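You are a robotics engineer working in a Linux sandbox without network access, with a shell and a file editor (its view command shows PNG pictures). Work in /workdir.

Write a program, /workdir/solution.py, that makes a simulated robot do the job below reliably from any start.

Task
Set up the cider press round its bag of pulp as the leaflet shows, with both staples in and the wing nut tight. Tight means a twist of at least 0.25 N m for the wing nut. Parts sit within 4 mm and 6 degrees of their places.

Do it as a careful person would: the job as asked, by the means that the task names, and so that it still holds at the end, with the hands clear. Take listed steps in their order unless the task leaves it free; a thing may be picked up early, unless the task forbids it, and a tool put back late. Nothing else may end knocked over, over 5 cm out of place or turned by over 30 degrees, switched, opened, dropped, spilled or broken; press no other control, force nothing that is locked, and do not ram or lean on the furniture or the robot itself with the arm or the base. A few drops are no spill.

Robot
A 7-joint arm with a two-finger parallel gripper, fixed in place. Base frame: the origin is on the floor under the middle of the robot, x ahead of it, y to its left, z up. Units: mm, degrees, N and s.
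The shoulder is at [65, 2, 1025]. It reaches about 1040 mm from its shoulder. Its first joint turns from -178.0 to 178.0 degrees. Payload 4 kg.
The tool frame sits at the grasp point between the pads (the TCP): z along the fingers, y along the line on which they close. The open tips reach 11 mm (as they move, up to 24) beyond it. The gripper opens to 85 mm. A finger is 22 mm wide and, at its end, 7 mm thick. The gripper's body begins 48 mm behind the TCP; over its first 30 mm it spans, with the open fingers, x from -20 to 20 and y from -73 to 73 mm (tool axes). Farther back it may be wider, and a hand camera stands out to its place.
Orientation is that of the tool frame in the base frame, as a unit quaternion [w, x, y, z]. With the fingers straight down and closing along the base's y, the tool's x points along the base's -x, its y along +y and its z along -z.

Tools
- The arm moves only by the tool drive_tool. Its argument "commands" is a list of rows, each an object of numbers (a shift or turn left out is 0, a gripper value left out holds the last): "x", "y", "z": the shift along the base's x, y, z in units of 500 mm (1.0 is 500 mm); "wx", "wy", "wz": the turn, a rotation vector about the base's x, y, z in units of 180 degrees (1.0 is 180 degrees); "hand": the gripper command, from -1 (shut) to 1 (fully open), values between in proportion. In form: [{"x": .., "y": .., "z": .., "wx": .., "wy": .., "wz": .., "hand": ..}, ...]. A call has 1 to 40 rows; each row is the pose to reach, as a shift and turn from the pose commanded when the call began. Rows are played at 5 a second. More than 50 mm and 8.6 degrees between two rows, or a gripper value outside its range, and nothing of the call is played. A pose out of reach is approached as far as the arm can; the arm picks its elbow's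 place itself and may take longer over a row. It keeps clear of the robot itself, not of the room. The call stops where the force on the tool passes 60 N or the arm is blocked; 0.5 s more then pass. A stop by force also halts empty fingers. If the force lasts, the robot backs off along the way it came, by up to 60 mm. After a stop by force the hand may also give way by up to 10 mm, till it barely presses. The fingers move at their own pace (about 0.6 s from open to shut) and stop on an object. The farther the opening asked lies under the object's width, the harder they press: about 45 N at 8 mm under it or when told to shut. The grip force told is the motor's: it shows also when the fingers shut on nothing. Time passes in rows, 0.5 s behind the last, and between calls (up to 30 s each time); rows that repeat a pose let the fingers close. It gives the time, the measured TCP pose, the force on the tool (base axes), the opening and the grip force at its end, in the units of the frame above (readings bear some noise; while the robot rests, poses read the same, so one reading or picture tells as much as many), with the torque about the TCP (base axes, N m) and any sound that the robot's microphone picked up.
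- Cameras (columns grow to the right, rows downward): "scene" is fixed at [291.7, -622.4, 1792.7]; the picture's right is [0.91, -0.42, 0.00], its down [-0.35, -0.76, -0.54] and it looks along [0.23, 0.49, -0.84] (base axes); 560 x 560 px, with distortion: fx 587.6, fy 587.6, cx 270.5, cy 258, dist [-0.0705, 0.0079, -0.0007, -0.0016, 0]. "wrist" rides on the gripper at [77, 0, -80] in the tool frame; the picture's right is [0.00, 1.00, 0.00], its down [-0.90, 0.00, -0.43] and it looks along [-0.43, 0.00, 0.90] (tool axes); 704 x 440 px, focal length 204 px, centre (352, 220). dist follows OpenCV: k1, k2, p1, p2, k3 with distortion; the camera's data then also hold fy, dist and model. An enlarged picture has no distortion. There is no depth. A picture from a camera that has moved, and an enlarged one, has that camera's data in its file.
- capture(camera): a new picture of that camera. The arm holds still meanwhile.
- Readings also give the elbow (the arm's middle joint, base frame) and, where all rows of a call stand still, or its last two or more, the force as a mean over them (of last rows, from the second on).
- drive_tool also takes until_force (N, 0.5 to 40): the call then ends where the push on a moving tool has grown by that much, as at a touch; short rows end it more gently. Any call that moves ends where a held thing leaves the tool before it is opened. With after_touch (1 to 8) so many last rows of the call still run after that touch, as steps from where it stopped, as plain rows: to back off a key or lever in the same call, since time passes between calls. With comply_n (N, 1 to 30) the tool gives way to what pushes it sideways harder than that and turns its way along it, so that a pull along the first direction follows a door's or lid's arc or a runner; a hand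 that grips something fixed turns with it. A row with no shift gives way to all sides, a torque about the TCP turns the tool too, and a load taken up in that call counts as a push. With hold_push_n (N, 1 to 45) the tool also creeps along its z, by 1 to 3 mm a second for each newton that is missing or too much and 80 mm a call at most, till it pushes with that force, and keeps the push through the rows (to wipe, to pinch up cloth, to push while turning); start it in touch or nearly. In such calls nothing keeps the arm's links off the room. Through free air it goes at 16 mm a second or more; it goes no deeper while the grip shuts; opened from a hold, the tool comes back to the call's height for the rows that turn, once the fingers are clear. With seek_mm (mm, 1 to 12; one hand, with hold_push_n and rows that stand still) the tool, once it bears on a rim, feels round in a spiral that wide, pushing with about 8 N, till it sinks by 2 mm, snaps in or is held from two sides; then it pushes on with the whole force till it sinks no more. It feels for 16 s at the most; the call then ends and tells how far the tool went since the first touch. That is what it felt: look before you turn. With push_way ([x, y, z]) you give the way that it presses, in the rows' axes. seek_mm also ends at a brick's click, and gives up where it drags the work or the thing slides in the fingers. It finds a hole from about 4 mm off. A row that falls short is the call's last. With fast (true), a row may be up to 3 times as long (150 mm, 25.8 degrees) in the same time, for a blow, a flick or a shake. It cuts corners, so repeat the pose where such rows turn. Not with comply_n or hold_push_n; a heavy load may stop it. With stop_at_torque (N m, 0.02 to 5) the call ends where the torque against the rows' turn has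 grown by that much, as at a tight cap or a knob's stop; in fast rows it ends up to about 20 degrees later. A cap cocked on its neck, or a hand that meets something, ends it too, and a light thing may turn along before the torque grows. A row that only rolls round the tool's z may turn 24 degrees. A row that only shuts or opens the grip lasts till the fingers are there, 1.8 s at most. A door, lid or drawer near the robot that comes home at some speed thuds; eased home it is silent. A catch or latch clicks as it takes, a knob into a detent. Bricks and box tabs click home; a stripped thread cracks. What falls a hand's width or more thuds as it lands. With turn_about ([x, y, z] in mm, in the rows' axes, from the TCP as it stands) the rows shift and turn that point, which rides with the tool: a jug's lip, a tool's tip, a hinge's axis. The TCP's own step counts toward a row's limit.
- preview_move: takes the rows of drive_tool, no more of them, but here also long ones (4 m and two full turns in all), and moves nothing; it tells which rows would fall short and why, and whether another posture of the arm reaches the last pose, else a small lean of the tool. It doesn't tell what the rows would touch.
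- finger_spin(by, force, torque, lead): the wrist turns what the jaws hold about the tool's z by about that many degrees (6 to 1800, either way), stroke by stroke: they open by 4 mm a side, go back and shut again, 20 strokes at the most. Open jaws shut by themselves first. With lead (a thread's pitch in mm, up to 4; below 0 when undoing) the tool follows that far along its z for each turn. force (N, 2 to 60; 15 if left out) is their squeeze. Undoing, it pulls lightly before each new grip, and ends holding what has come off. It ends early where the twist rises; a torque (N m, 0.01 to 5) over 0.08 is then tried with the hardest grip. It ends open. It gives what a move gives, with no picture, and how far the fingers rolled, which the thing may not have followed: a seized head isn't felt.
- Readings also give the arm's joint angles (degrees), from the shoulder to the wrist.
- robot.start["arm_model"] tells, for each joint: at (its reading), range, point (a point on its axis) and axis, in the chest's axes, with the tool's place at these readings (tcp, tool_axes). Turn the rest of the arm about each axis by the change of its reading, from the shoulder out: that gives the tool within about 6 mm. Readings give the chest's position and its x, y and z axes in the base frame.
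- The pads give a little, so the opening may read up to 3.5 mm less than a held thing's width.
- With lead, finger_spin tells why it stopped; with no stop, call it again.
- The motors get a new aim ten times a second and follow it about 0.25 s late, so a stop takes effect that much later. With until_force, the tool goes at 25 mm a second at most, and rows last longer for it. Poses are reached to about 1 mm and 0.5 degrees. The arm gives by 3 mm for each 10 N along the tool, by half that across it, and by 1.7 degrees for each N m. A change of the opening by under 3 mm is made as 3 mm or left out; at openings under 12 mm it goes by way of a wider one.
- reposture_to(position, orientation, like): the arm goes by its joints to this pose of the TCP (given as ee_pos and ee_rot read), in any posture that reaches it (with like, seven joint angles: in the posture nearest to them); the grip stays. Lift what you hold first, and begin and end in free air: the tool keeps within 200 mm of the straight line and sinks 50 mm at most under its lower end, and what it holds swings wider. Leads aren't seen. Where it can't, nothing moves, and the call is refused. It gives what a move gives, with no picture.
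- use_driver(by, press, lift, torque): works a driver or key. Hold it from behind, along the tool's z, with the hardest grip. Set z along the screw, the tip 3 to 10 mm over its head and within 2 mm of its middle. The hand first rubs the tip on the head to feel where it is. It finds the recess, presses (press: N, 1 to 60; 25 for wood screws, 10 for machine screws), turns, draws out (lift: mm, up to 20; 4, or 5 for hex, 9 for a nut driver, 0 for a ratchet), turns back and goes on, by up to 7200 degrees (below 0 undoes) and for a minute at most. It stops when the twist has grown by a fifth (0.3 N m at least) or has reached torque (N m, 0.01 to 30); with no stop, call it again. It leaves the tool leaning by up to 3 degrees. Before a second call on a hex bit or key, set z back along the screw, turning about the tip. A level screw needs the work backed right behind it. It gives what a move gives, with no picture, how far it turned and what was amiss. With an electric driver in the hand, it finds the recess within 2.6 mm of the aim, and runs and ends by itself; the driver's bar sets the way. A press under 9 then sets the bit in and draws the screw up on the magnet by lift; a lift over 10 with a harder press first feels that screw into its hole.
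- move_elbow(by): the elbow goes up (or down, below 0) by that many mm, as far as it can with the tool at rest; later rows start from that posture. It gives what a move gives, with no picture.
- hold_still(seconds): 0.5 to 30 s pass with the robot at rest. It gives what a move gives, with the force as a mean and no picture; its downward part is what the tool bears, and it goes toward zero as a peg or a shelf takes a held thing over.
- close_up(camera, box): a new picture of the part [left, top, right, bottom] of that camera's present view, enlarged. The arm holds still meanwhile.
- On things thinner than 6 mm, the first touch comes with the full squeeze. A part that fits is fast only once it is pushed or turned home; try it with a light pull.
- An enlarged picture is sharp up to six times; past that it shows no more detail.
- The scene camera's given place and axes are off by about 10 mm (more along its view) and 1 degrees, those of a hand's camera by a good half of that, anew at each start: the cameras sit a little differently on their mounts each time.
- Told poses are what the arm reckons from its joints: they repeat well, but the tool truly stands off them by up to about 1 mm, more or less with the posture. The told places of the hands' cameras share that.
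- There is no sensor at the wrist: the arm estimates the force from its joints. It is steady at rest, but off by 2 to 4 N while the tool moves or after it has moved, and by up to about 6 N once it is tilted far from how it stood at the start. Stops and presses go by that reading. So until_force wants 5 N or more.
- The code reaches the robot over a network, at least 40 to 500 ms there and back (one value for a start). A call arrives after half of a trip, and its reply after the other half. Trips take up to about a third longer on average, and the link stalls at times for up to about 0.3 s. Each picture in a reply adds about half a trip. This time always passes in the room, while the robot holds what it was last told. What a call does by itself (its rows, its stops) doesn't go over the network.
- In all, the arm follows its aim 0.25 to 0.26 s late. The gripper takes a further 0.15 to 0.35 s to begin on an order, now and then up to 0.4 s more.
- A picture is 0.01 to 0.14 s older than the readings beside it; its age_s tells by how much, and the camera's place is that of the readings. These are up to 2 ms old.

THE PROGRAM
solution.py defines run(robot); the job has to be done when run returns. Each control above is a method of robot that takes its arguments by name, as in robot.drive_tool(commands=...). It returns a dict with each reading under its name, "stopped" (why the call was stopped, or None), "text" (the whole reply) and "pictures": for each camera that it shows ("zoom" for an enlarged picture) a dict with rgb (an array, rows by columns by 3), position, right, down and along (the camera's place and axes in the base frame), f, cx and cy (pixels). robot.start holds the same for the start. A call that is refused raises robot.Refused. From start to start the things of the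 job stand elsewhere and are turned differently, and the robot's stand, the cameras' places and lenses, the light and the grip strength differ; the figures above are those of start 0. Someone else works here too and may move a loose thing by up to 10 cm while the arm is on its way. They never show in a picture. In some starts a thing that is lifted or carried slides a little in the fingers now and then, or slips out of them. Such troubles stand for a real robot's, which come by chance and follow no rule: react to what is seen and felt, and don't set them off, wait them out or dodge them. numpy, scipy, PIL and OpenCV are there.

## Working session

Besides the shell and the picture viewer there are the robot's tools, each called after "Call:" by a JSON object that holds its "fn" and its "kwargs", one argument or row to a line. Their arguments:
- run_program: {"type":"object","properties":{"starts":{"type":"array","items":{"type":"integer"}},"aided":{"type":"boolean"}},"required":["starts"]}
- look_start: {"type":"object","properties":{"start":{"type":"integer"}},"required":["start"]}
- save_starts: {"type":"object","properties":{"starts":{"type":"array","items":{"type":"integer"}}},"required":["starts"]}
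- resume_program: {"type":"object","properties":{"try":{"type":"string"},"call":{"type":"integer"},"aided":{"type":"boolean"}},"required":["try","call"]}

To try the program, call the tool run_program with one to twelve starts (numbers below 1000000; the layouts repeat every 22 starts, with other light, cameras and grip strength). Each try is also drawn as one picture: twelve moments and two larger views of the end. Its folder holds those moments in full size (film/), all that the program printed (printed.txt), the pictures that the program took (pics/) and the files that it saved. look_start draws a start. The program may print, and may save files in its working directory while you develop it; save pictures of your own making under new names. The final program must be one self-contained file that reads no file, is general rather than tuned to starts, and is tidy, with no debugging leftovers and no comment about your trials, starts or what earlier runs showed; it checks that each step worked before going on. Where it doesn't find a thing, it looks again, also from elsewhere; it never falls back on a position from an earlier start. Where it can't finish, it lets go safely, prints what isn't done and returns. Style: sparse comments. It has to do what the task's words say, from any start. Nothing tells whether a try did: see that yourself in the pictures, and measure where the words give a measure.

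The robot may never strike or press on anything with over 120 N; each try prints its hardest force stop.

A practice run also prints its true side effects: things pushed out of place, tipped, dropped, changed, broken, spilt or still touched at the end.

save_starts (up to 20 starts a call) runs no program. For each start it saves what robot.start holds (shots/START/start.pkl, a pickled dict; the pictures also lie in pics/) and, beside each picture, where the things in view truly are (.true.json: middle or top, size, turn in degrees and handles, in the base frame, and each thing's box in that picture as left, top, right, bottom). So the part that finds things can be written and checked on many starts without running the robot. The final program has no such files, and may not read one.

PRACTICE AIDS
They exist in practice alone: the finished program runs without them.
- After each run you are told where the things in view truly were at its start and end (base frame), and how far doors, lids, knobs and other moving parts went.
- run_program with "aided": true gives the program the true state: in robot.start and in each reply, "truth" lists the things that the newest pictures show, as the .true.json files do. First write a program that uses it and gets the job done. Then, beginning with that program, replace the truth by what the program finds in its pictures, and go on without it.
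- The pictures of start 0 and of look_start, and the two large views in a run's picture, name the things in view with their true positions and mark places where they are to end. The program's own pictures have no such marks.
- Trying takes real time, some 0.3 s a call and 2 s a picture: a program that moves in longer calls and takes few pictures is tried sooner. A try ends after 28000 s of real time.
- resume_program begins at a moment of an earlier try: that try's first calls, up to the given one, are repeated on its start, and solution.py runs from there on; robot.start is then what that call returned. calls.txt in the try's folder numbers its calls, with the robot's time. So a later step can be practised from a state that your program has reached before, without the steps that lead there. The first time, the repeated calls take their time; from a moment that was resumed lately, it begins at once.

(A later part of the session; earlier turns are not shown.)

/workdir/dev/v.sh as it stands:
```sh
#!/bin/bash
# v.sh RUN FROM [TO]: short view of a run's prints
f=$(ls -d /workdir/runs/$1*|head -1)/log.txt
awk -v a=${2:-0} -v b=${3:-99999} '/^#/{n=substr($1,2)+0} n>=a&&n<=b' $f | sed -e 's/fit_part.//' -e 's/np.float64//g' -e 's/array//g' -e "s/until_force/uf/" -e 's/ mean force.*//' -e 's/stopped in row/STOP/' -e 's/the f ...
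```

```bash
cd /workdir; dev/v.sh 039_start6 66 140 | head -120
```

```text
#66 t161 work/advance/take/grasp n4 p[446.8 -279.9 805.7] F[-0.6 -0.4 0. ] M[0.06, -0.05, -0.02] gap 8.1 gf 38.4 q[-14 43 35 100 -33 48 -26] 
#67 t163 work/advance/take/go/go n7 p[447. -280.1 855.6] F[-1.1 0.1 -2.1] M[0.01, -0.13, 0.19] gap 8.1 gf 39.0 q[-12 39 38 97 -29 54 -29] 
#68 t165 /advance/set_in_place/bring/carry/unwind n0 {'by': 250} p[447.1 -280.3 855.7] F[-0.7 -1.3 -2.3] M[0.14, 0.07, 0.11] gap 8.1 gf 39.4 q[-24 35 19 97 -14 50 -42] out of reach, approached as far as the arm
#69 t167 k/advance/set_in_place/bring/carry/go/go n8 p[472.6 -174.9 941.1] F[-0.3 -1.2 -1.2] M[0.03, 0.0, 0.06] gap 8.1 gf 39.1 q[-9 25 21 96 -10 61 -58] 
#70 t169 k/advance/set_in_place/bring/carry/go/go n4 p[472.3 -174.9 940.6] F[-0.3 -0.8 -0.8] M[-0.03, 0.06, 0.05] gap 22.1 gf 0.1 q[-9 25 21 96 -10 61 -57] 
!! INJECT staple at [-92. -74. 201.]
!! TROUBLE the arm was stopped on its way (the held thing left the tool)
!! TROUBLE the staple left the fingers
#71 t171 work/back_off n4 p[472.3 -174.9 940.6] F[-0.2 -0.8 -0.8] M[-0.03, 0.08, 0.05] gap 26.0 gf 0.1 q[-9 25 21 96 -10 61 -57] 
#72 t174 work/back_off n9 p[472.5 -175.6 1010.6] F[-1.4 -1.1 -1.9] M[0.19, -0.25, 0.01] gap 26.0 gf 0.0 q[-8 21 22 88 -8 72 -59] 
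#73 t177 t/hunt/look_round/look_down/travel/go/go n14 p[407. -148. 1111.9] F[-0.6 -0.2 -1.8] M[0.03, 0.03, -0.07] gap 26.0 gf 0.0 q[-12 4 13 91 -1 80 1] 
#74 pic27 ance/find_lost/hunt/look_round/look_down
#75 t181 t/hunt/look_round/look_down/travel/go/go n14 p[371.6 -283.3 1083.9] F[-1.1 -1.2 -0.6] M[0.27, 0.08, 0.02] gap 26.0 gf 0.1 q[-48 18 12 82 -23 89 99] 
#76 pic28 ance/find_lost/hunt/look_round/look_down
#77 t187 t/hunt/look_round/look_down/travel/go/go n22 p[479.7 -28.4 1084.4] F[-0.5 -1. 0.3] M[0.21, -0.13, 0.06] gap 26.0 gf 0.1 q[25 18 20 82 14 85 -90] 
#78 pic29 ance/find_lost/hunt/look_round/look_down
 fit half lid 0.73 moved [0.1 -1. -0. ] [-0. -0. -0.5] at [604. -406.3 757.1] yaw -87.6 tilt 0.0
 fit staple 0.33 moved [-3.6 4.4 -1. ] [-0. -1.5 2. ] at [471.9 -95.4 869.3] yaw 91.9 tilt 1.5
 fit staple 0.43 moved [0.4 3.3 0.5] [-1. 0.5 1.5] at [655.8 -96.7 870.9] yaw 91.4 tilt 1.1
 fit staple 0.22 moved [-3.4 4.2 1. ] [-0.7 -1.8 5.5] at [443.7 -275.9 773.2] yaw 95.5 tilt 1.8
 hunt staple 0.24 [529. -50. 875.] lie 2; 0.22 [598. -147. 895.] lie 3; 0.21 [599. -149. 898.] lie 0 6s TRUE []
 hunt staple 0.23 [521. -57. 884.] lie 3; 0.22 [603. -141. 904.] lie 0; 0.20 [600. -158. 867.] lie 2 18s TRUE []
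#79 t216 xamine/look_round/look_down/travel/go/go n15 p[558. -81.5 1175.3] F[-2.1 -2.2 0.1] M[0.24, -0.22, 0.28] gap 26.0 gf 0.1 q[-3 19 10 61 -4 89 4] 
#80 pic30 d_lost/hunt/examine/look_round/look_down
#81 t220 xamine/look_round/look_down/travel/go/go n13 p[556.4 -220.9 1148.3] F[0.6 0.4 1.2] M[-0.32, 0.23, 0.22] gap 26.0 gf 0.1 q[-38 31 -2 51 -22 97 84] 
#82 pic31 d_lost/hunt/examine/look_round/look_down
#83 t226 xamine/look_round/look_down/travel/go/go n22 p[599.8 50.8 1149.4] F[-0.6 -0.4 -0.5] M[0.05, -0.03, -0.01] gap 26.0 gf 0.1 q[32 32 31 52 6 95 -74] 
#84 pic32 d_lost/hunt/examine/look_round/look_down
 fit staple 0.40 moved [1.4 -0.6 -7.7] [-1.2 4. 0.3] at [657.2 -97.3 863.2] yaw 91.9 tilt 5.0
#85 t230 xamine/look_round/look_down/travel/go/go n13 p[406.2 -83.8 1181.6] F[-0.2 -0.8 1. ] M[0.06, 0.08, 0.12] gap 26.0 gf 0.1 q[11 1 26 81 0 92 1] 
#86 pic33 d_lost/hunt/examine/look_round/look_down
#87 t234 xamine/look_round/look_down/travel/go/go n14 p[394.2 -223. 1153.9] F[-1.2 -2.7 -0.4] M[0.15, 0.03, 0.06] gap 26.0 gf 0.1 q[-29 15 28 74 -26 101 100] 
#88 pic34 d_lost/hunt/examine/look_round/look_down
#89 t239 xamine/look_round/look_down/travel/go/go n22 p[457.6 45.6 1155. ] F[-1.2 -3.8 0. ] M[0.48, -0.09, 0.31] gap 26.0 gf 0.0 q[42 15 29 74 13 97 -86] 
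#90 pic35 d_lost/hunt/examine/look_round/look_down
 fit staple 0.45 moved [-4.3 3.7 -7.5] [0.4 0.2 1.9] at [471.1 -96.1 862.9] yaw 91.9 tilt 0.4
#91 t243 xamine/look_round/look_down/travel/go/go n14 p[459. -43.4 1186.7] F[-1.6 -0.8 -1.6] M[0.03, -0.16, -0.18] gap 26.0 gf 0.1 q[17 8 29 73 -5 94 5] 
#92 pic36 d_lost/hunt/examine/look_round/look_down
#93 t247 xamine/look_round/look_down/travel/go/go n14 p[463.8 -183. 1158.7] F[-0.2 0. -0.5] M[-0.09, 0.1, 0.06] gap 26.0 gf 0.2 q[-21 21 29 65 -30 104 97] 
#94 pic37 d_lost/hunt/examine/look_round/look_down
#95 t253 xamine/look_round/look_down/travel/go/go n22 p[492.6 92.6 1158.2] F[0.4 -2. 1. ] M[0.48, -0.09, 0.19] gap 26.0 gf 0.0 q[57 25 54 66 1 97 -72] 
#96 pic38 d_lost/hunt/examine/look_round/look_down
#97 t254 ne/examine_steel/look_down/travel/unwind n0 {'by': 250} p[492.6 92.5 1158.1] F[1.3 -1.1 0.2] M[0.26, 0.1, 0.15] gap 26.0 gf 0.0 q[54 24 48 66 4 97 -74] out of reach, approached as far as the arm can: r
#98 t258 ine/examine_steel/look_down/travel/go/go n15 p[303.8 -27. 1185.6] F[-1.3 -1.3 0.6] M[0.25, -0.1, 0.11] gap 26.0 gf 0.0 q[28 5 40 80 -2 116 6] 
#99 pic39 ost/hunt/examine/examine_steel/look_down
 fit staple 0.53 moved [-1.8 -0.1 1.8] [-0.9 0.9 -0. ] at [527.3 -50.4 876.4] yaw -141.6 tilt 62.9
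 hunt staple 0.32 [518. -58. 863.] lie 2; 0.31 [531. -47. 875.] lie 2; 0.31 [505. -74. 889.] lie 2 4s TRUE []
 hunt staple 0.36 [504. -78. 889.] lie 3; 0.32 [503. -77. 885.] lie 3; 0.31 [512. -67. 884.] lie 3 10s TRUE []
 fit staple 0.31 moved [1.9 2.7 0. ] [-0. -0. -2.7] at [505.4 -75.1 765.9] yaw -114.2 tilt 180.0
#100 t275 amine/look_round/look_down/travel/unwind n0 {'by': 250} p[303.7 -27. 1185.6] F[-1.5 -1.3 0.5] M[0.23, -0.11, 0.1] gap 26.0 gf 0.0 q[28 5 40 80 -2 116 6] out of reach, approached as far as the arm can:
#101 t277 xamine/look_round/look_down/travel/go/go n9 p[450.8 -49.6 1195.6] F[-2.2 -0.9 -1.5] M[0.03, -0.25, 0.17] gap 26.0 gf 0.0 q[25 8 40 72 -6 96 6] 
#102 pic40 d_lost/hunt/examine/look_round/look_down
#103 t279 amine/look_round/look_down/travel/unwind n0 {'by': 250} p[450.7 -49.7 1195.6] F[-2.1 -0.9 -1.4] M[0.03, -0.23, 0.18] gap 26.0 gf 0.1 q[25 8 40 72 -6 96 6] out of reach, approached as far as the arm ca
#104 t282 xamine/look_round/look_down/travel/go/go n14 p[453.9 -188.7 1167.5] F[-3.7 -1.4 -2.1] M[0.07, -0.37, -0.17] gap 26.0 gf 0.0 q[-17 21 37 65 -32 107 100] 
#105 pic41 d_lost/hunt/examine/look_round/look_down
#106 t285 amine/look_round/look_down/travel/unwind n0 {'by': 250} p[453.8 -188.6 1167.5] F[-1.6 -3.3 -1.8] M[0.29, -0.21, 0.11] gap 26.0 gf 0.0 q[-31 20 14 64 -25 103 93] out of reach, approached as far as the 
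#107 t290 xamine/look_round/look_down/travel/go/go n22 p[487.7 86. 1167.6] F[-1.5 -0.8 -1.1] M[-0.02, 0.0, 0.36] gap 26.0 gf 0.1 q[42 20 26 65 12 99 -82] 
#108 pic42 d_lost/hunt/examine/look_round/look_down
#109 t293 ine/examine_steel/look_down/travel/go/go n15 p[539.1 25.3 1178.7] F[-2.1 0.7 -0.6] M[-0.02, -0.24, 0.14] gap 26.0 gf 0.0 q[15 33 14 38 5 117 -41] out of reach, approached as far as the arm can: row 7 
!! TROUBLE the arm fell short of its goal
#110 t294 work/back_off n4 p[539.2 25.5 1178.7] F[-1.3 0.7 -0.9] M[0.0, -0.03, 0.18] gap 26.0 gf 0.1 q[15 33 14 38 5 117 -40] 
#111 t297 /hunt/look_round/look_down/travel/unwind n8 p[375.3 16.2 1228.9] F[-2.5 -1.2 -0.9] M[0.08, -0.37, 0.16] gap 26.0 gf 0.1 q[22 8 12 66 10 116 -46] 
#112 t300 /hunt/look_round/look_down/travel/unwind n0 p[408.1 -147.9 1162.2] F[0. -1.1 0.1] M[0.18, -0.02, 0.11] gap 26.0 gf 0.0 q[-16 4 8 81 -1 89 1] 
#113 t302 t/hunt/look_round/look_down/travel/go/go n7 p[407. -148.3 1111.9] F[-1.8 -0.5 -0.3] M[0.08, -0.2, 0.12] gap 26.0 gf 0.0 q[-16 4 8 90 -1 80 1] 
#114 pic43 ance/find_lost/hunt/look_round/look_down
#115 t306 t/hunt/look_round/look_down/travel/go/go n14 p[371.8 -283.3 1083.6] F[-0.7 -1.6 -1.3] M[0.29, 0.01, 0.08] gap 26.0 gf 0.0 q[-51 18 8 82 -22 88 98] 
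#116 pic44 ance/find_lost/hunt/look_round/look_down
#117 t312 t/hunt/look_round/look_down/travel/go/go n22 p[479.9 -28.6 1083.9] F[0.6 -1.3 0.1] M[0.15, -0.01, 0.17] gap 26.0 gf 0.0 q[22 18 16 82 15 86 -91] 
#118 pic45 ance/find_lost/hunt/look_round/look_down
 fit half lid 0.74 moved [-0.1 -0. -0. ] [-0. -0. 0.] at [603.9 -406.3 757.1] yaw -87.6 tilt 0.0
 fit staple 0.34 moved [-4.5 4.4 -0.5] [-0.1 0.5 1.6] at [470.9 -95.4 869.8] yaw 91.5 tilt 0.5
 fit staple 0.44 moved [0.3 3.1 0.4] [-1. 0.5 1.4] at [655.8 -96.9 870.7] yaw 91.4 tilt 1.1
 fit staple 0.24 moved [-3.6 3.8 0.5] [-0.3 -1.7 5.3] at [443.5 -276.2 772.7] yaw 95.2 tilt 1.7
 hunt staple 0.23 [596. -149. 898.] lie 3; 0.23 [597. -154. 871.] lie 2; 0.23 [595. -153. 892.] lie 0 6s TRUE []
 hunt staple 0.25 [598. -148. 894.] lie 0; 0.23 [598. -146. 902.] lie 0; 0.23 [535. -46. 877.] lie 2 17s TRUE []
#119 t340 xamine/look_round/look_down/travel/go/go n15 p[558. -81.5 1174.3] F[-2.7 -3.4 0.6] M[0.42, -0.16, 0.24] gap 26.0 gf 0.0 q[-5 19 7 61 -2 89 2] 
#120 pic46 d_lost/hunt/examine/look_round/look_down
#121 t344 xamine/look_round/look_down/travel/go/go n14 p[556.2 -221.1 1149.5] F[-2.2 -0.4 0. ] M[0.03, -0.13, 0.03] gap 26.0 gf 0.0 q[-39 31 -6 50 -20 97 83] 
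#122 pic47 d_lost/hunt/examine/look_round/look_down
#123 t349 xamine/look_round/look_down/travel/go/go n22 p[601. 51.2 1148.6] F[0.4 0.6 0.1] M[-0.06, 0.15, 0.02] gap 26.0 gf 0.1 q[30 31 26 51 10 95 -76] 
#124 pic48 d_lost/hunt/examine/look_round/look_down
 fit staple 0.38 moved [4.2 -0.1 -6.6] [-0.1 -2.2 0.4] at [659.9 -97. 864.1] yaw 91.7 tilt 2.0
#125 t353 xamine/look_round/look_down/travel/go/go n13 p[405.8 -84.1 1182. ] F[-1.4 -1.6 -1.9] M[0.12, -0.1, 0.14] gap 26.0 gf 0.1 q[6 1 21 81 -1 92 1] 
#126 pic49 d_lost/hunt/examine/look_round/look_down
#127 t357 xamine/look_round/look_down/travel/go/go n14 p[393.7 -222.5 1154.5] F[-0.2 -0.6 -1.3] M[-0.04, 0.0, 0.02] gap 26.0 gf 0.1 q[-28 16 29 74 -26 102 100] 
#128 pic50 d_lost/hunt/examine/look_round/look_down
#129 t363 xamine/look_round/look_down/travel/go/go n22 p[458. 45.2 1154.3] F[0.2 -0.9 -2. ] M[0.03, 0.21, 0.3] gap 26.0 gf 0.1 q[43 16 31 74 12 96 -85] 
#130 pic51 d_lost/hunt/examine/look_round/look_down
 fit staple 0.48 moved [-4.5 3.7 -7.7] [-0.1 0.6 1.9] at [470.9 -96.1 862.7] yaw 91.9 tilt 0.6
#131 t367 xamine/look_round/look_down/travel/go/go n13 p[521.3 -127.2 1203.5] F[0.4 -1.4 -3.3] M[0.27, 0.2, 0.1] gap 26.0 gf 0.0 q[-12 19 6 55 -2 99 2] 
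#132 pic52 d_lost/hunt/examine/look_round/look_down
#133 t370 xamine/look_round/look_down/travel/go/go n14 p[504.9 -265.8 1175.5] F[-1.9 -1.3 -0.5] M[-0.06, -0.17, -0.02] gap 26.0 gf 0.1 q[-46 31 -5 44 -19 106 80] 
#134 pic53 d_lost/hunt/examine/look_round/look_down
#135 t376 xamine/look_round/look_down/travel/go/go n22 p[578.4 0.2 1176.1] F[-1.4 -0.7 -0.4] M[0.11, -0.17, 0.24] gap 26.0 gf 0.0 q[23 31 25 45 9 104 -74] 
#136 pic54 d_lost/hunt/examine/look_round/look_down
#137 t378 ine/examine_steel/look_down/travel/go/go n15 p[598.8 -30.2 1182.5] F[0.9 0.1 1.9] M[0.04, 0.21, 0.3] gap 26.0 gf 0.0 q[11 40 21 25 4 118 -55] out of reach, approached as far as the arm can: row 5 (row
!! TROUBLE the arm fell short of its goal
#138 t380 work/back_off n4 p[599.1 -30.7 1182.1] F[1. -0.7 1.3] M[0.24, 0.32, 0.23] gap 26.0 gf 0.0 q[11 40 21 25 4 118 -55] 
#139 t382 /hunt/look_round/look_down/travel/unwind n6 p[494.2 -25.3 1232.6] F[-1.4 -1.5 -0.3] M[0.3, -0.19, 0.07] gap 26.0 gf 0.0 q[18 23 22 46 9 114 -57] 
#140 t386 /hunt/look_round/look_down/travel/unwind n0 p[407.7 -148. 1161.9] F[-0.2 -1.5 -0.5] M[0.28, 0.13, 0.1] gap 26.0 gf 0.1 q[-19 4 5 81 -1 89 1] 
```

```bash
cd /workdir; cat src/e_job.py | sed -n 1,470p
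```

```text
# ---------------------------------------------------------------- choosing a grip

MOST_LEAN = 68


class Grip:
    """The tool's pose in a thing's frame, with the width held and the opening to come with."""

    def __init__(self, T, width, cost, family):
        self.T, self.width, self.cost, self.family, self.opening = T, width, cost, family, width + 18


def grips_of(thing):
    """Grips from above, tilted about the closing line and, for far things, rolled out of it."""
    up, lie = thing.T[2, :3], thing.lie
    floor = (thing.kind.shape.corners @ up).min()
    rolls = (0, 8, -8, 16, -16) if thing.kind in (NOTCHED, PLAIN, NUT) or lie else (0,)
    for k, (at, axis, width, cost) in enumerate(thing.kind.grips):
        slant = abs(up @ axis)
        if slant > 0.55:
            continue
        above = unit(up - (up @ axis) * axis)
        at = at + above * max(0, floor + 9.5 + slant * (width / 2 + 12) - at @ up) / (above @ up)
        for y, tilt, roll in itertools.product((axis, -axis), range(-56, 57, 8), rolls):
            z = rotation(tilt * y) @ -above
            R = np.array([np.cross(y, z), y, z]).T @ rotation([roll, 0, 0])
            lean = np.radians(abs(tilt))
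            tip = at + above * (8.5 * np.sin(lean) + 7.5 * (np.cos(lean) - 1) + abs(roll) / 8)
            yield Grip(frame(R, tip - (fingertip(width) - 7.5) * R[:, 2]), width,
                       cost + abs(tilt) / 10 + abs(roll) / 2, (thing.kind, lie, k))


def crowding(gap, wanted):
    return np.inf if gap < 0.2 else 3 * max(0, 1 - gap / wanted) ** 2 + 3 * max(0, 1 - gap)


def room_for_forearm(arm, poses, things):
    return gap_between(np.vstack([arm.forearm(T) for T in poses]), np.eye(4), things, 85) - 55


def room_for_hand(arm, T, opening, things, shifts):
    """The least gap between these things and the arm, with the tool at these shifts from this pose."""
    skin = hand_shape(round(opening)).skin
    return min(room_for_forearm(arm, [shifted(T, -back * T[:3, 2]) for back in (0, 45, 90)], things),
               *(gap_between(skin, shifted(T, shift), things, 12) for shift in shifts))


def off_table(T, gap, table):
    return apply(T, hand_shape(round(gap)).corners)[:, 2].min() - table


def room_to_let_go(arm, T, width, others, table):
    if not all(arm.posture(shifted(T, up * UP)) for up in (0, 60)):
        return -np.inf
    return min(room_for_hand(arm, T, width + 7, others, np.outer((0, 20, 45, 80), UP)),
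               4 * off_table(T, width + 7, table))


def leaning(kind, goal, grip, limit, table):
    """The goal, tipped as far as the hand needs to stay off the table, and by how much; None past the limit."""
    way = goal[:3, :3] @ grip.T[:3, 2]
    for lean in range(0, limit + 1, 5):
        if angle_between(way, -UP) - lean < MOST_LEAN:
            tipped = turned(goal, lean * unit(np.cross(UP, way)), apply(goal, kind.shape.middle))
            tipped = kind.grounded(tipped, kind.bottom(goal)) if lean else goal
            if off_table(tipped @ grip.T, grip.width + 7, table) > (3 if lean < limit else 0.2):
                return tipped, lean


def strain(arm, T):
    """The cost of holding the tool like this: it grows near the joints' limits and as the wrist gets straight."""
    if (joints := arm.posture(T)) is None:
        return np.inf
    bend, roll, pitch, twist = joints[3:]
    if bend > 124 or pitch < 8:
        return np.inf
    return 0.4 * (twist / 165) ** 4 + 2 * (roll / 90) ** 2 + 2 * ramp(pitch, 35, 8) + 2 * ramp(bend, 112, 124)


def cost_of_taking(arm, thing, grip, others, table):
    """Also chooses how far the fingers open."""
    T, costs = thing.T @ grip.T, {}
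    way_in = np.outer((0, 20, 45, 80), -T[:3, 2])
    for side, cost in ((9, 0), (5, 0.5), (2.5, 2)):
        opening = min(grip.width + 2 * side, 84)
        cost += crowding(off_table(T, opening, table), 2)
        for things, shifts, wanted in (([thing], way_in, 3), (others, [*way_in, way_in[-1] + 90 * UP], 10)):
            cost += crowding(room_for_hand(arm, T, opening, things, shifts), wanted) if cost < np.inf else 0
        costs[opening] = cost
        if cost < 2 - side / 6:
            break
    grip.opening = min(costs, key=costs.get)
    return costs[grip.opening]


def plan(arm, thing, grips, goals, others, table, faults):
    """The cheapest grip that takes the thing to one of the goals (pose, cost, lean allowed): cost, grip and goal.
    Faults counts how often each family of grips has gone wrong."""
    best, kind = (np.inf, None, None), thing.kind
    for grip in sorted(grips, key=lambda g: g.cost):
        T = thing.T @ grip.T
        start = grip.cost + strain(arm, T) + 3 * faults[grip.family] ** 2
        if start > best[0] - 0.2 or start == np.inf or off_table(T, grip.width + 5, table) < 0:
            continue
        if not arm.posture(shifted(T, (60 if kind is HALF else 35) * UP)):
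            continue
        ends, tippings = [], {}
        for goal, cost, limit in goals:
            if (lie := (*goal[2].round(3), limit)) not in tippings:
                tipped = leaning(kind, goal, grip, limit, table)
                tippings[lie] = tipped and (inv(goal) @ tipped[0], tipped[1])
            if tippings[lie]:
                goal, lean = goal @ tippings[lie][0], tippings[lie][1]
                ends.append((cost + lean / 5 + strain(arm, goal @ grip.T), goal))
        ends.sort(key=lambda e: e[0])
        if ends and start + ends[0][0] < best[0]:
            start += cost_of_taking(arm, thing, grip, others, table)
            for cost, goal in ends:
                if start + cost < best[0] - 0.2:
                    cost += crowding(room_to_let_go(arm, goal @ grip.T, grip.width, others, table), 7)
                    best = min(best, (start + cost, grip, goal), key=lambda o: o[0])
    return best


def way_out(thing, others):
    """The level shift that the thing needs before it can rise clear of its neighbours."""
    def room(shift, heights):
        return min(gap_between(thing.kind.shape.skin, shifted(thing.T, shift + up * UP), others, 8) for up in heights)

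    options = [np.zeros(3)] + [far * level(angle) for far in (10, 22, 40) for angle in range(0, 360, 30)]
    least = min(room(options[0], [2]), 3) - 1
    for wanted in (3, 1, -1):
        for shift in options:
            if room(shift, (10, 20, 35, 55, 75, 90)) > wanted and min(room(shift * part, [3]) for part in (0.5, 1)) > least:
                return shift
    return options[0]


# ---------------------------------------------------------------- the job

STEPS = HALF, HALF, STAPLE, STAPLE, LID, LID, NOTCHED, NOTCHED, PLAIN, PLAIN, PLATE, NUT
REGRIP_COST = 6.5
TIGHT = 0.55  # N m over the reading of a nut that runs freely
STOWED = pose(z=36)


class Job:
    def __init__(self, robot):
        self.robot, self.arm = robot, Arm(robot)
        self.mount, self.press = np.eye(4), None
        self.fixtures, self.parts, self.trodden, self.vanished = [], [], [], {}
        self.held = self.grip = self.origin = self.goal = self.lost = None
        self.repairs, self.faults = 0, collections.Counter()

    @property
    def table(self):
        return self.press.T[2, 3]

    def look(self, points=None):
        return self.arm.look(self.mount, points)

    def others(self, *but):
        return [t for t in [self.press, *self.fixtures, *self.parts] if t not in but]

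    def placed(self, kind):
        return [t for t in self.parts if t.kind is kind and t.place is not None]

    def loose(self, kind=None):
        return [t for t in self.parts if t.place is None and kind in (None, t.kind)]

    def to_do(self):
        return [kind for k, kind in enumerate(STEPS) if STEPS[:k + 1].count(kind) > len(self.placed(kind))]

    def missing(self):
        known = [t.kind for t in self.parts + self.fixtures]
        kinds = HALF, LEAFLET, LID, NOTCHED, PLAIN, PLATE, NUT
        return [kind for kind in kinds for _ in range((STEPS.count(kind) or 1) - known.count(kind))]

    def empty_holders(self):
        return [t for t in self.fixtures if t.kind is HOLDER and all(part.holder is not t for part in self.parts)]

    def lies_flat(self, thing):
        return abs(thing.laid_flat(self.table) - thing.T).max() < 0.5 and thing.rest_axes()[..., 2].max() > 0.9995

    def inland(self, point):
        """How far a point lies inside the part of the table on which things have been seen to stand."""
        hull = cv2.convexHull(np.float32([*self.trodden, self.press.T[:2, 3]]))
        return cv2.pointPolygonTest(hull, point[:2].tolist(), True)

    def on_press(self, thing):
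        return norm((thing.middle - self.press.middle)[:2]) < 125

    def on_spindle(self, thing):
        own = inv(self.press.T) @ thing.T
        return thing.kind is NUT and norm(own[:2, 3]) < 6 and own[2, 3] < SPINDLE_TOP - 3 and own[2, 2] > 0.98

    # ---- finding things

    def find_press(self):
        arm, scene = self.arm, self.robot.start['pictures']['scene']
        eye, along = np.array(scene['position']), np.array(scene['along'])
        ahead = arm.bearing(eye + along * (TABLE - eye[2]) / along[2])[0]
        for azimuth in np.clip(ahead + np.array([0, 45, -45, 90, -90, 135, -135]), -160, 160):
            arm.reposture(arm.from_polar(azimuth, 500, TABLE + 380, 0, -15))
            search = Search([self.look()], pose(*arm.shoulder[:2], TABLE, azimuth), (280, 760, -330, 330), [])
            score, self.press = search.best(PRESS, tries=5, freedom=UNCALIBRATED)
            if score > 0.15 and self.calibrate():
                return
        self.press = None
        raise Trouble('the press was not found')

    def calibrate(self):
        arm, press, sights, close_ups = self.arm, self.press, [], []
        for sideways, twist in ((20, 100), (-20, -100), (0, 0)):
            arm.go(arm.viewpoint(press.T[:3, 3] + 60 * UP, 340, sideways, 0, twist))
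            view = self.look(apply(press.T, [*drum(150, 0, 40).reshape(-1, 3), 235 * UP]))
            own = Search([view], press.T, (-30, 30, -30, 30), []).best(PRESS, tries=3, freedom=UNCALIBRATED)[1]
            if own is None:
                return False
            face_press(own, view)
            sights.append((view, own))
            if twist:
                close_ups.append(self.look(apply(arm.T, box(-14, 14, -58, 58, -30, 16).reshape(-1, 3))))
        press.T = pose(*own.T[:3, 3], yaw_of(own.T))
        self.mount = calibrate(press, sights, self.mount)
        for view, own in sights:
            own.T = press.T
            fit(own, [view], (), UNCALIBRATED)
        for view in close_ups:
            view.T = view.told @ self.mount
            score, pads = find_pads(view)
            if score > 0.6:
                sights.append((view, pads))
        self.mount = calibrate(press, sights, self.mount)
        return min(agreement(press, [view]) for view, _ in sights[:3]) > 0.45

    def look_down(self, spot, distance, size, sideways=0, twist=0, inward=0):
        lean = inward + np.interp(self.arm.bearing(spot)[1], (230, 380, 540, 760), (14, -6, -6, -24))
        self.travel(self.arm.viewpoint(spot, distance, sideways, lean, twist))
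        deep, wide = size
        cross = [[-deep, 0, 0], [deep, 0, 0], [0, wide, 0], [0, -wide, 0]]
        return self.look(apply(pose(*spot, self.arm.bearing(spot)[0]), cross))

    def look_round(self, point, size, height=None):
        """Yields views of the table round this point, from one side after another."""
        spot = np.append(point[:2], height or self.table + 60 * (norm((point - self.press.middle)[:2]) < 150))
        for sideways, twist in ((0, 0), (20, 60), (-20, -60)):
            yield self.look_down(spot, 400, size, sideways, twist)

    def take_stock(self, views, patch, limits):
        """Forgets standing parts that these views show to be gone, and searches them for what is missing."""
        for thing in [t for t in self.loose() if t.lie == 0 and self.lies_flat(t)]:
            showing = [v for v in views if v.shows(thing, self.others(thing))]
            if showing and confirm(thing, showing, self.others(thing)) < FOUND:
                self.parts.remove(thing)
                self.vanished[thing.kind] = thing
        search = Search(views, patch, limits, self.others())
        for kind in self.missing():
            if self.lost and kind is self.lost.kind:
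                continue
            score, thing = search.best(kind)
            shoved = thing and kind in self.vanished and norm(thing.middle - self.vanished[kind].middle) < 40
            if score > (0.3 if shoved else FOUND):
                self.vanished.pop(kind, None)
                (self.fixtures if kind is LEAFLET else self.parts).append(thing)
                self.trodden.append(thing.middle[:2])
                search.cover([thing])

    def survey(self, aside=0):
        azimuth, radius = self.arm.bearing(self.press.T[:3, 3])
        patch = pose(*self.arm.shoulder[:2], self.table, azimuth)
        views = [self.look_down(apply(patch, (radius + out) * level(turn + aside)), 440, (200, 290))
                 for turn, out in ((36, -10), (0, -30), (-36, -10), (-38, 220), (-12, 220), (12, 220), (38, 220))]
        self.take_stock(views, patch, (100, 980, -780, 780))

    def find_holders(self):
        """The staples stand in their holders, to either side in front of the press."""
        for side in (1, -1):
            spot, views = self.press.T @ pose(-118, side * 180), []
            if any(t.kind is HOLDER and side * apply(inv(self.press.T), t.middle)[1] > 0 for t in self.fixtures):
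                continue
            for view, far in zip(self.look_round(spot[:3, 3], (140, 170)), (40, 80, 140)):
                views.append(view)
                score, holder = Search(views, spot, (-far, far, -far, far), self.others()).best(HOLDER)
                if score > FOUND + 0.13 / len(views):
                    self.fixtures.append(holder)
                    self.parts.append(Thing(STAPLE, holder.T @ STOWED, holder))
                    self.trodden.append(holder.middle[:2])
                    break

    def hunt(self, kind, point, likely):
        """What looks most like the lost part near this point: its score from close by, the part and the views."""
        views, tried = list(self.look_round(point, (160, 190))), []
        patch, limits = pose(*point[:2], self.table), (-170, 170, -170, 170)
        self.take_stock(views, patch, limits)
        things = [Thing(kind, T) for T in likely if norm((T[:3, 3] - point)[:2]) < 220]
        found = [(confirm(t, views, self.others(), ON_SPINDLE if kind is NUT else ON_PRESS), t) for t in things]
        if kind is not STAPLE:
            found.append(Search(views, patch, limits, self.others()).best(kind))
        best = 0, None
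        for score, thing in Hunt(kind, views, patch[:3, 3], self.others(), 126).ranked(found):
            fresh = len(tried) < 4 and all(norm(thing.middle - other) > 10 for other in tried)
            if fresh and best[0] < 0.6 and score > (0.22 if kind is STAPLE else 0.3):
                tried.append(thing.middle)
                best = max(best, self.examine(thing, thing in things), key=lambda b: b[0])
        return *best, views

    def examine(self, guess, seated):
        """Looks closely at where a part seems to lie: the score, and the part as it does lie."""
        kind, others = guess.kind, self.others()
        close = list(self.look_round(guess.middle, [kind.shape.radius + 30] * 2, guess.middle[2]))
        if kind is STAPLE:
            return (confirm(guess, close, others, ASKEW) - 0.05, guess) if seated else self.examine_steel(guess, close)
        options = [Thing(kind, guess.T @ twin) for twin in kind.alike]
        score, thing = max(((confirm(t, close, others, ASKEW), t) for t in options), key=lambda o: o[0])
        flat = Thing(kind, thing.laid_flat(self.table))
        flat_score = confirm(flat, close, others)
        return max(score, flat_score), flat if flat_score > score - 0.1 else thing

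    def examine_steel(self, guess, close):
        """A staple is thin and has no colour to go by: one more view is taken, and every way of lying is tried again."""
        close.append(self.look_down(guess.middle, 400, (60, 60), inward=26))
        hunt = Hunt(STAPLE, close, np.append(guess.middle[:2], self.table), self.others(), 36)
        fit(guess, close, hunt.known, ASKEW)
        score, thing = hunt.ranked([(hunt.rate(guess), guess)])[0]
        flat = Thing(STAPLE, thing.laid_flat(self.table))
        fit(flat, close, hunt.known)
        flat_score = hunt.rate(flat) if thing.lie else 0
        return max(score, flat_score), flat if flat_score > score - 0.06 else thing

    def find_lost(self):
        """Looks for the part that fell or was moved, first where it was last, then round about."""
        kind, point = self.lost.kind, self.lost.middle
        holders = self.empty_holders() if kind is STAPLE else []
        likely = [shifted(goal, 7 * (kind is NUT) * UP) for goal in self.goals(kind)
                  if yaw_of(goal) >= 0 or kind.period == 360]
        likely += [holder.T @ STOWED for holder in holders]
        spots, best = [point], (FOUND + 0.06, None, [])
        for radius, step in ((190, 60), (380, 40)):
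            ring = sorted((point + radius * level(angle) for angle in range(0, 360, step)), key=self.inland, reverse=True)
            spots += [p for p in ring if self.inland(p) > -130 and 280 < self.arm.bearing(p)[1] < 900]
        for spot in spots:
            best = score, thing, views = max(best, self.hunt(kind, spot, likely), key=lambda b: b[0])
            if thing and (kind is not STAPLE or score > 0.53):
                break
        self.lost = None
        if not thing:
            raise (DeadEnd if kind is STAPLE else Trouble)(f'the {kind.name} is lost')
        self.parts.append(thing)
        for holder in holders:
            if norm((holder.T @ STOWED - thing.T)[:3, 3] / [7, 7, 26]) < 1 and thing.T[2, 2] > 0.97:
                thing.T, thing.holder = holder.T @ STOWED, holder
        if (norm((point - self.press.middle)[:2]) < 200 or self.on_press(thing)) and not self.on_spindle(thing):
            self.check_press(views, thing)

    # ---- checking the press

    def drift(self, view):
        return drift([self.press, *self.placed(HALF)], view, self.others())

    def refit(self, thing, views, shift):
        """Measures a part on the press in views that show the press shifted by this much: score and part as seen."""
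        best, others = (0, thing), self.others(thing)
        freedoms = [END_ON] if thing.kind is STAPLE else [ON_PRESS, ASKEW, ((0, 0, 8, 24, 24, 0), ASKEW[1])][:len(views)]
        for freedom in freedoms:
            seen = Thing(thing.kind, shifted(thing.T, shift))
            score = fit(seen, views, others, freedom)
            if score > best[0] + 0.03:
                best = score, Thing(thing.kind, shifted(seen.T, -shift))
        return best

    def place_of(self, thing):
        """Which of its kind's places the thing is seen in, if any; the nut counts only once it is felt tight."""
        kind, slack = thing.kind, 0.25 * min(self.repairs, 4)
        for k, place in enumerate(kind.places if kind is not NUT else ()):
            own = inv(self.press.T @ place) @ thing.T
            off = apply(own, kind.shape.middle) - kind.shape.middle
            askew = abs(wrap(yaw_of(own), kind.period)) if kind.period else 0
            turn = max(angle_between(own[:3, 2], UP), askew)
            if norm(off[:2]) < 2.6 + slack and -9 < off[2] < 3 + slack and turn < 4.5 + slack:
                return k

    def check_press(self, views, newcomer):
        """Measures the parts that lie open on the press anew; what one view leaves in doubt is settled from three sides."""
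        shift = np.mean([self.drift(view) for view in views], axis=0)
        for thing in [t for t in self.parts if t is newcomer or t.place is not None and t.kind in (NOTCHED, PLAIN)]:
            showing = [v for v in views if thing is newcomer or v.shows(thing, self.others(thing))]
            if not showing or not self.on_press(thing):
                continue
            score, seen = self.refit(thing, showing, shift)
            if len(views) == 1 and (score < (0.42 if thing.kind is STAPLE else 0.55) or self.place_of(seen) is None):
                return self.check_press(list(self.look_round(self.press.middle, (130, 130), self.table + 150)), newcomer)
            if score < 0.4:
                self.lose(thing)
                raise Trouble(f'the {thing.kind.name} is not seen on the press')
            thing.T, thing.place = seen.T, self.place_of(seen)
            self.repairs += thing.place is None

    def lose(self, thing):
        self.parts.remove(thing)
        self.lost = thing

    # ---- moving

    def aloft(self, T):
        """This pose, raised and drawn in so that the hand and its load pass over everything."""
        points = hand_shape(40).corners
        if self.held:
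            points = np.vstack([points, apply(inv(self.grip.T), self.held.kind.shape.corners)])
        rise = self.table + SPINDLE_TOP + 28 - apply(T, points)[:, 2].min()
        return self.arm.pulled_in(shifted(T, max(0, rise) * UP), self.arm.bearing(self.press.T[:3, 3])[1] + 110)

    def go(self, *goals, **options):
        try:
            self.arm.go(*goals, **options)
        finally:
            self.check_hold()

    def travel(self, goal, **options):
        arm = self.arm
        self.unwind(goal, 48)
        self.go(self.aloft(arm.T), self.aloft(goal), goal, **options)

    def unwind(self, goal, limit):
        """Raises a sagging elbow and, if the joints have still strayed past the limit, takes a new posture."""
        arm = self.arm
        arm.raise_elbow()
        if arm.contortion > limit:
            arm.move(arm.pulled_in(shifted(self.aloft(arm.T), 50 * UP)))
            for T in (goal, arm.from_polar(arm.bearing(arm.T[:3, 3])[0], 480, self.table + 380)):
                with contextlib.suppress(Trouble):
                    arm.reposture(arm.pulled_in(shifted(self.aloft(T), 50 * UP)))
                    break
        self.check_hold()

    def clear_height(self, T, margin):
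        """The least height for the tool, at this spot and turn, from which on hand and load keep clear of everything."""
        points = np.vstack([hand_shape(round(self.grip.width)).skin, apply(inv(self.grip.T), self.held.kind.shape.skin)])
        T, others = shifted(T, (self.table - apply(T, points)[:, 2].min()) * UP), self.others(self.held)
        floor = 120 if len(self.placed(HALF)) + (self.held.kind is HALF) < 2 else 70
        rise = SPINDLE_TOP + 28
        while rise > floor:
            lower = shifted(T, (rise - 6) * UP)
            room = min(gap_between(points, lower, others, 80) - margin, room_for_forearm(self.arm, [lower], others))
            if room <= 0:
                break
            rise -= max(room, 6)
        return T[2, 3] + max(rise, floor)

    def carry(self, goal):
        """Takes the held part to above this pose, no higher than the things on the way demand."""
        arm = self.arm
        self.unwind(goal, 75)
        route = [arm.T, *arm.leg(arm.T, goal, 30, 7.5)]
        needs = maximum_filter1d([self.clear_height(T, 20) for T in route], 3)
        needs[[0, -1]] = np.maximum(needs[[0, -1]], [arm.T[2, 3], goal[2, 3]])
        steps = np.arange(len(route))
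        heights = (needs - 30 * abs(steps - steps[:, None])).max(1)
        self.go(*(arm.pulled_in(shifted(T, (z - T[2, 3]) * UP)) for T, z in zip(route, heights)), step=48, turn=8.3)

    def ease(self, *goals, force=8, step=6):
        """A slow move that ends at a touch; tells whether it did."""
        stopped = self.arm.move(*goals, step=step, turn=3, until_force=force)
        self.check_hold()
        if 'blocked' in (stopped or ''):
            raise Trouble('the arm is blocked')
        return bool(stopped)
```

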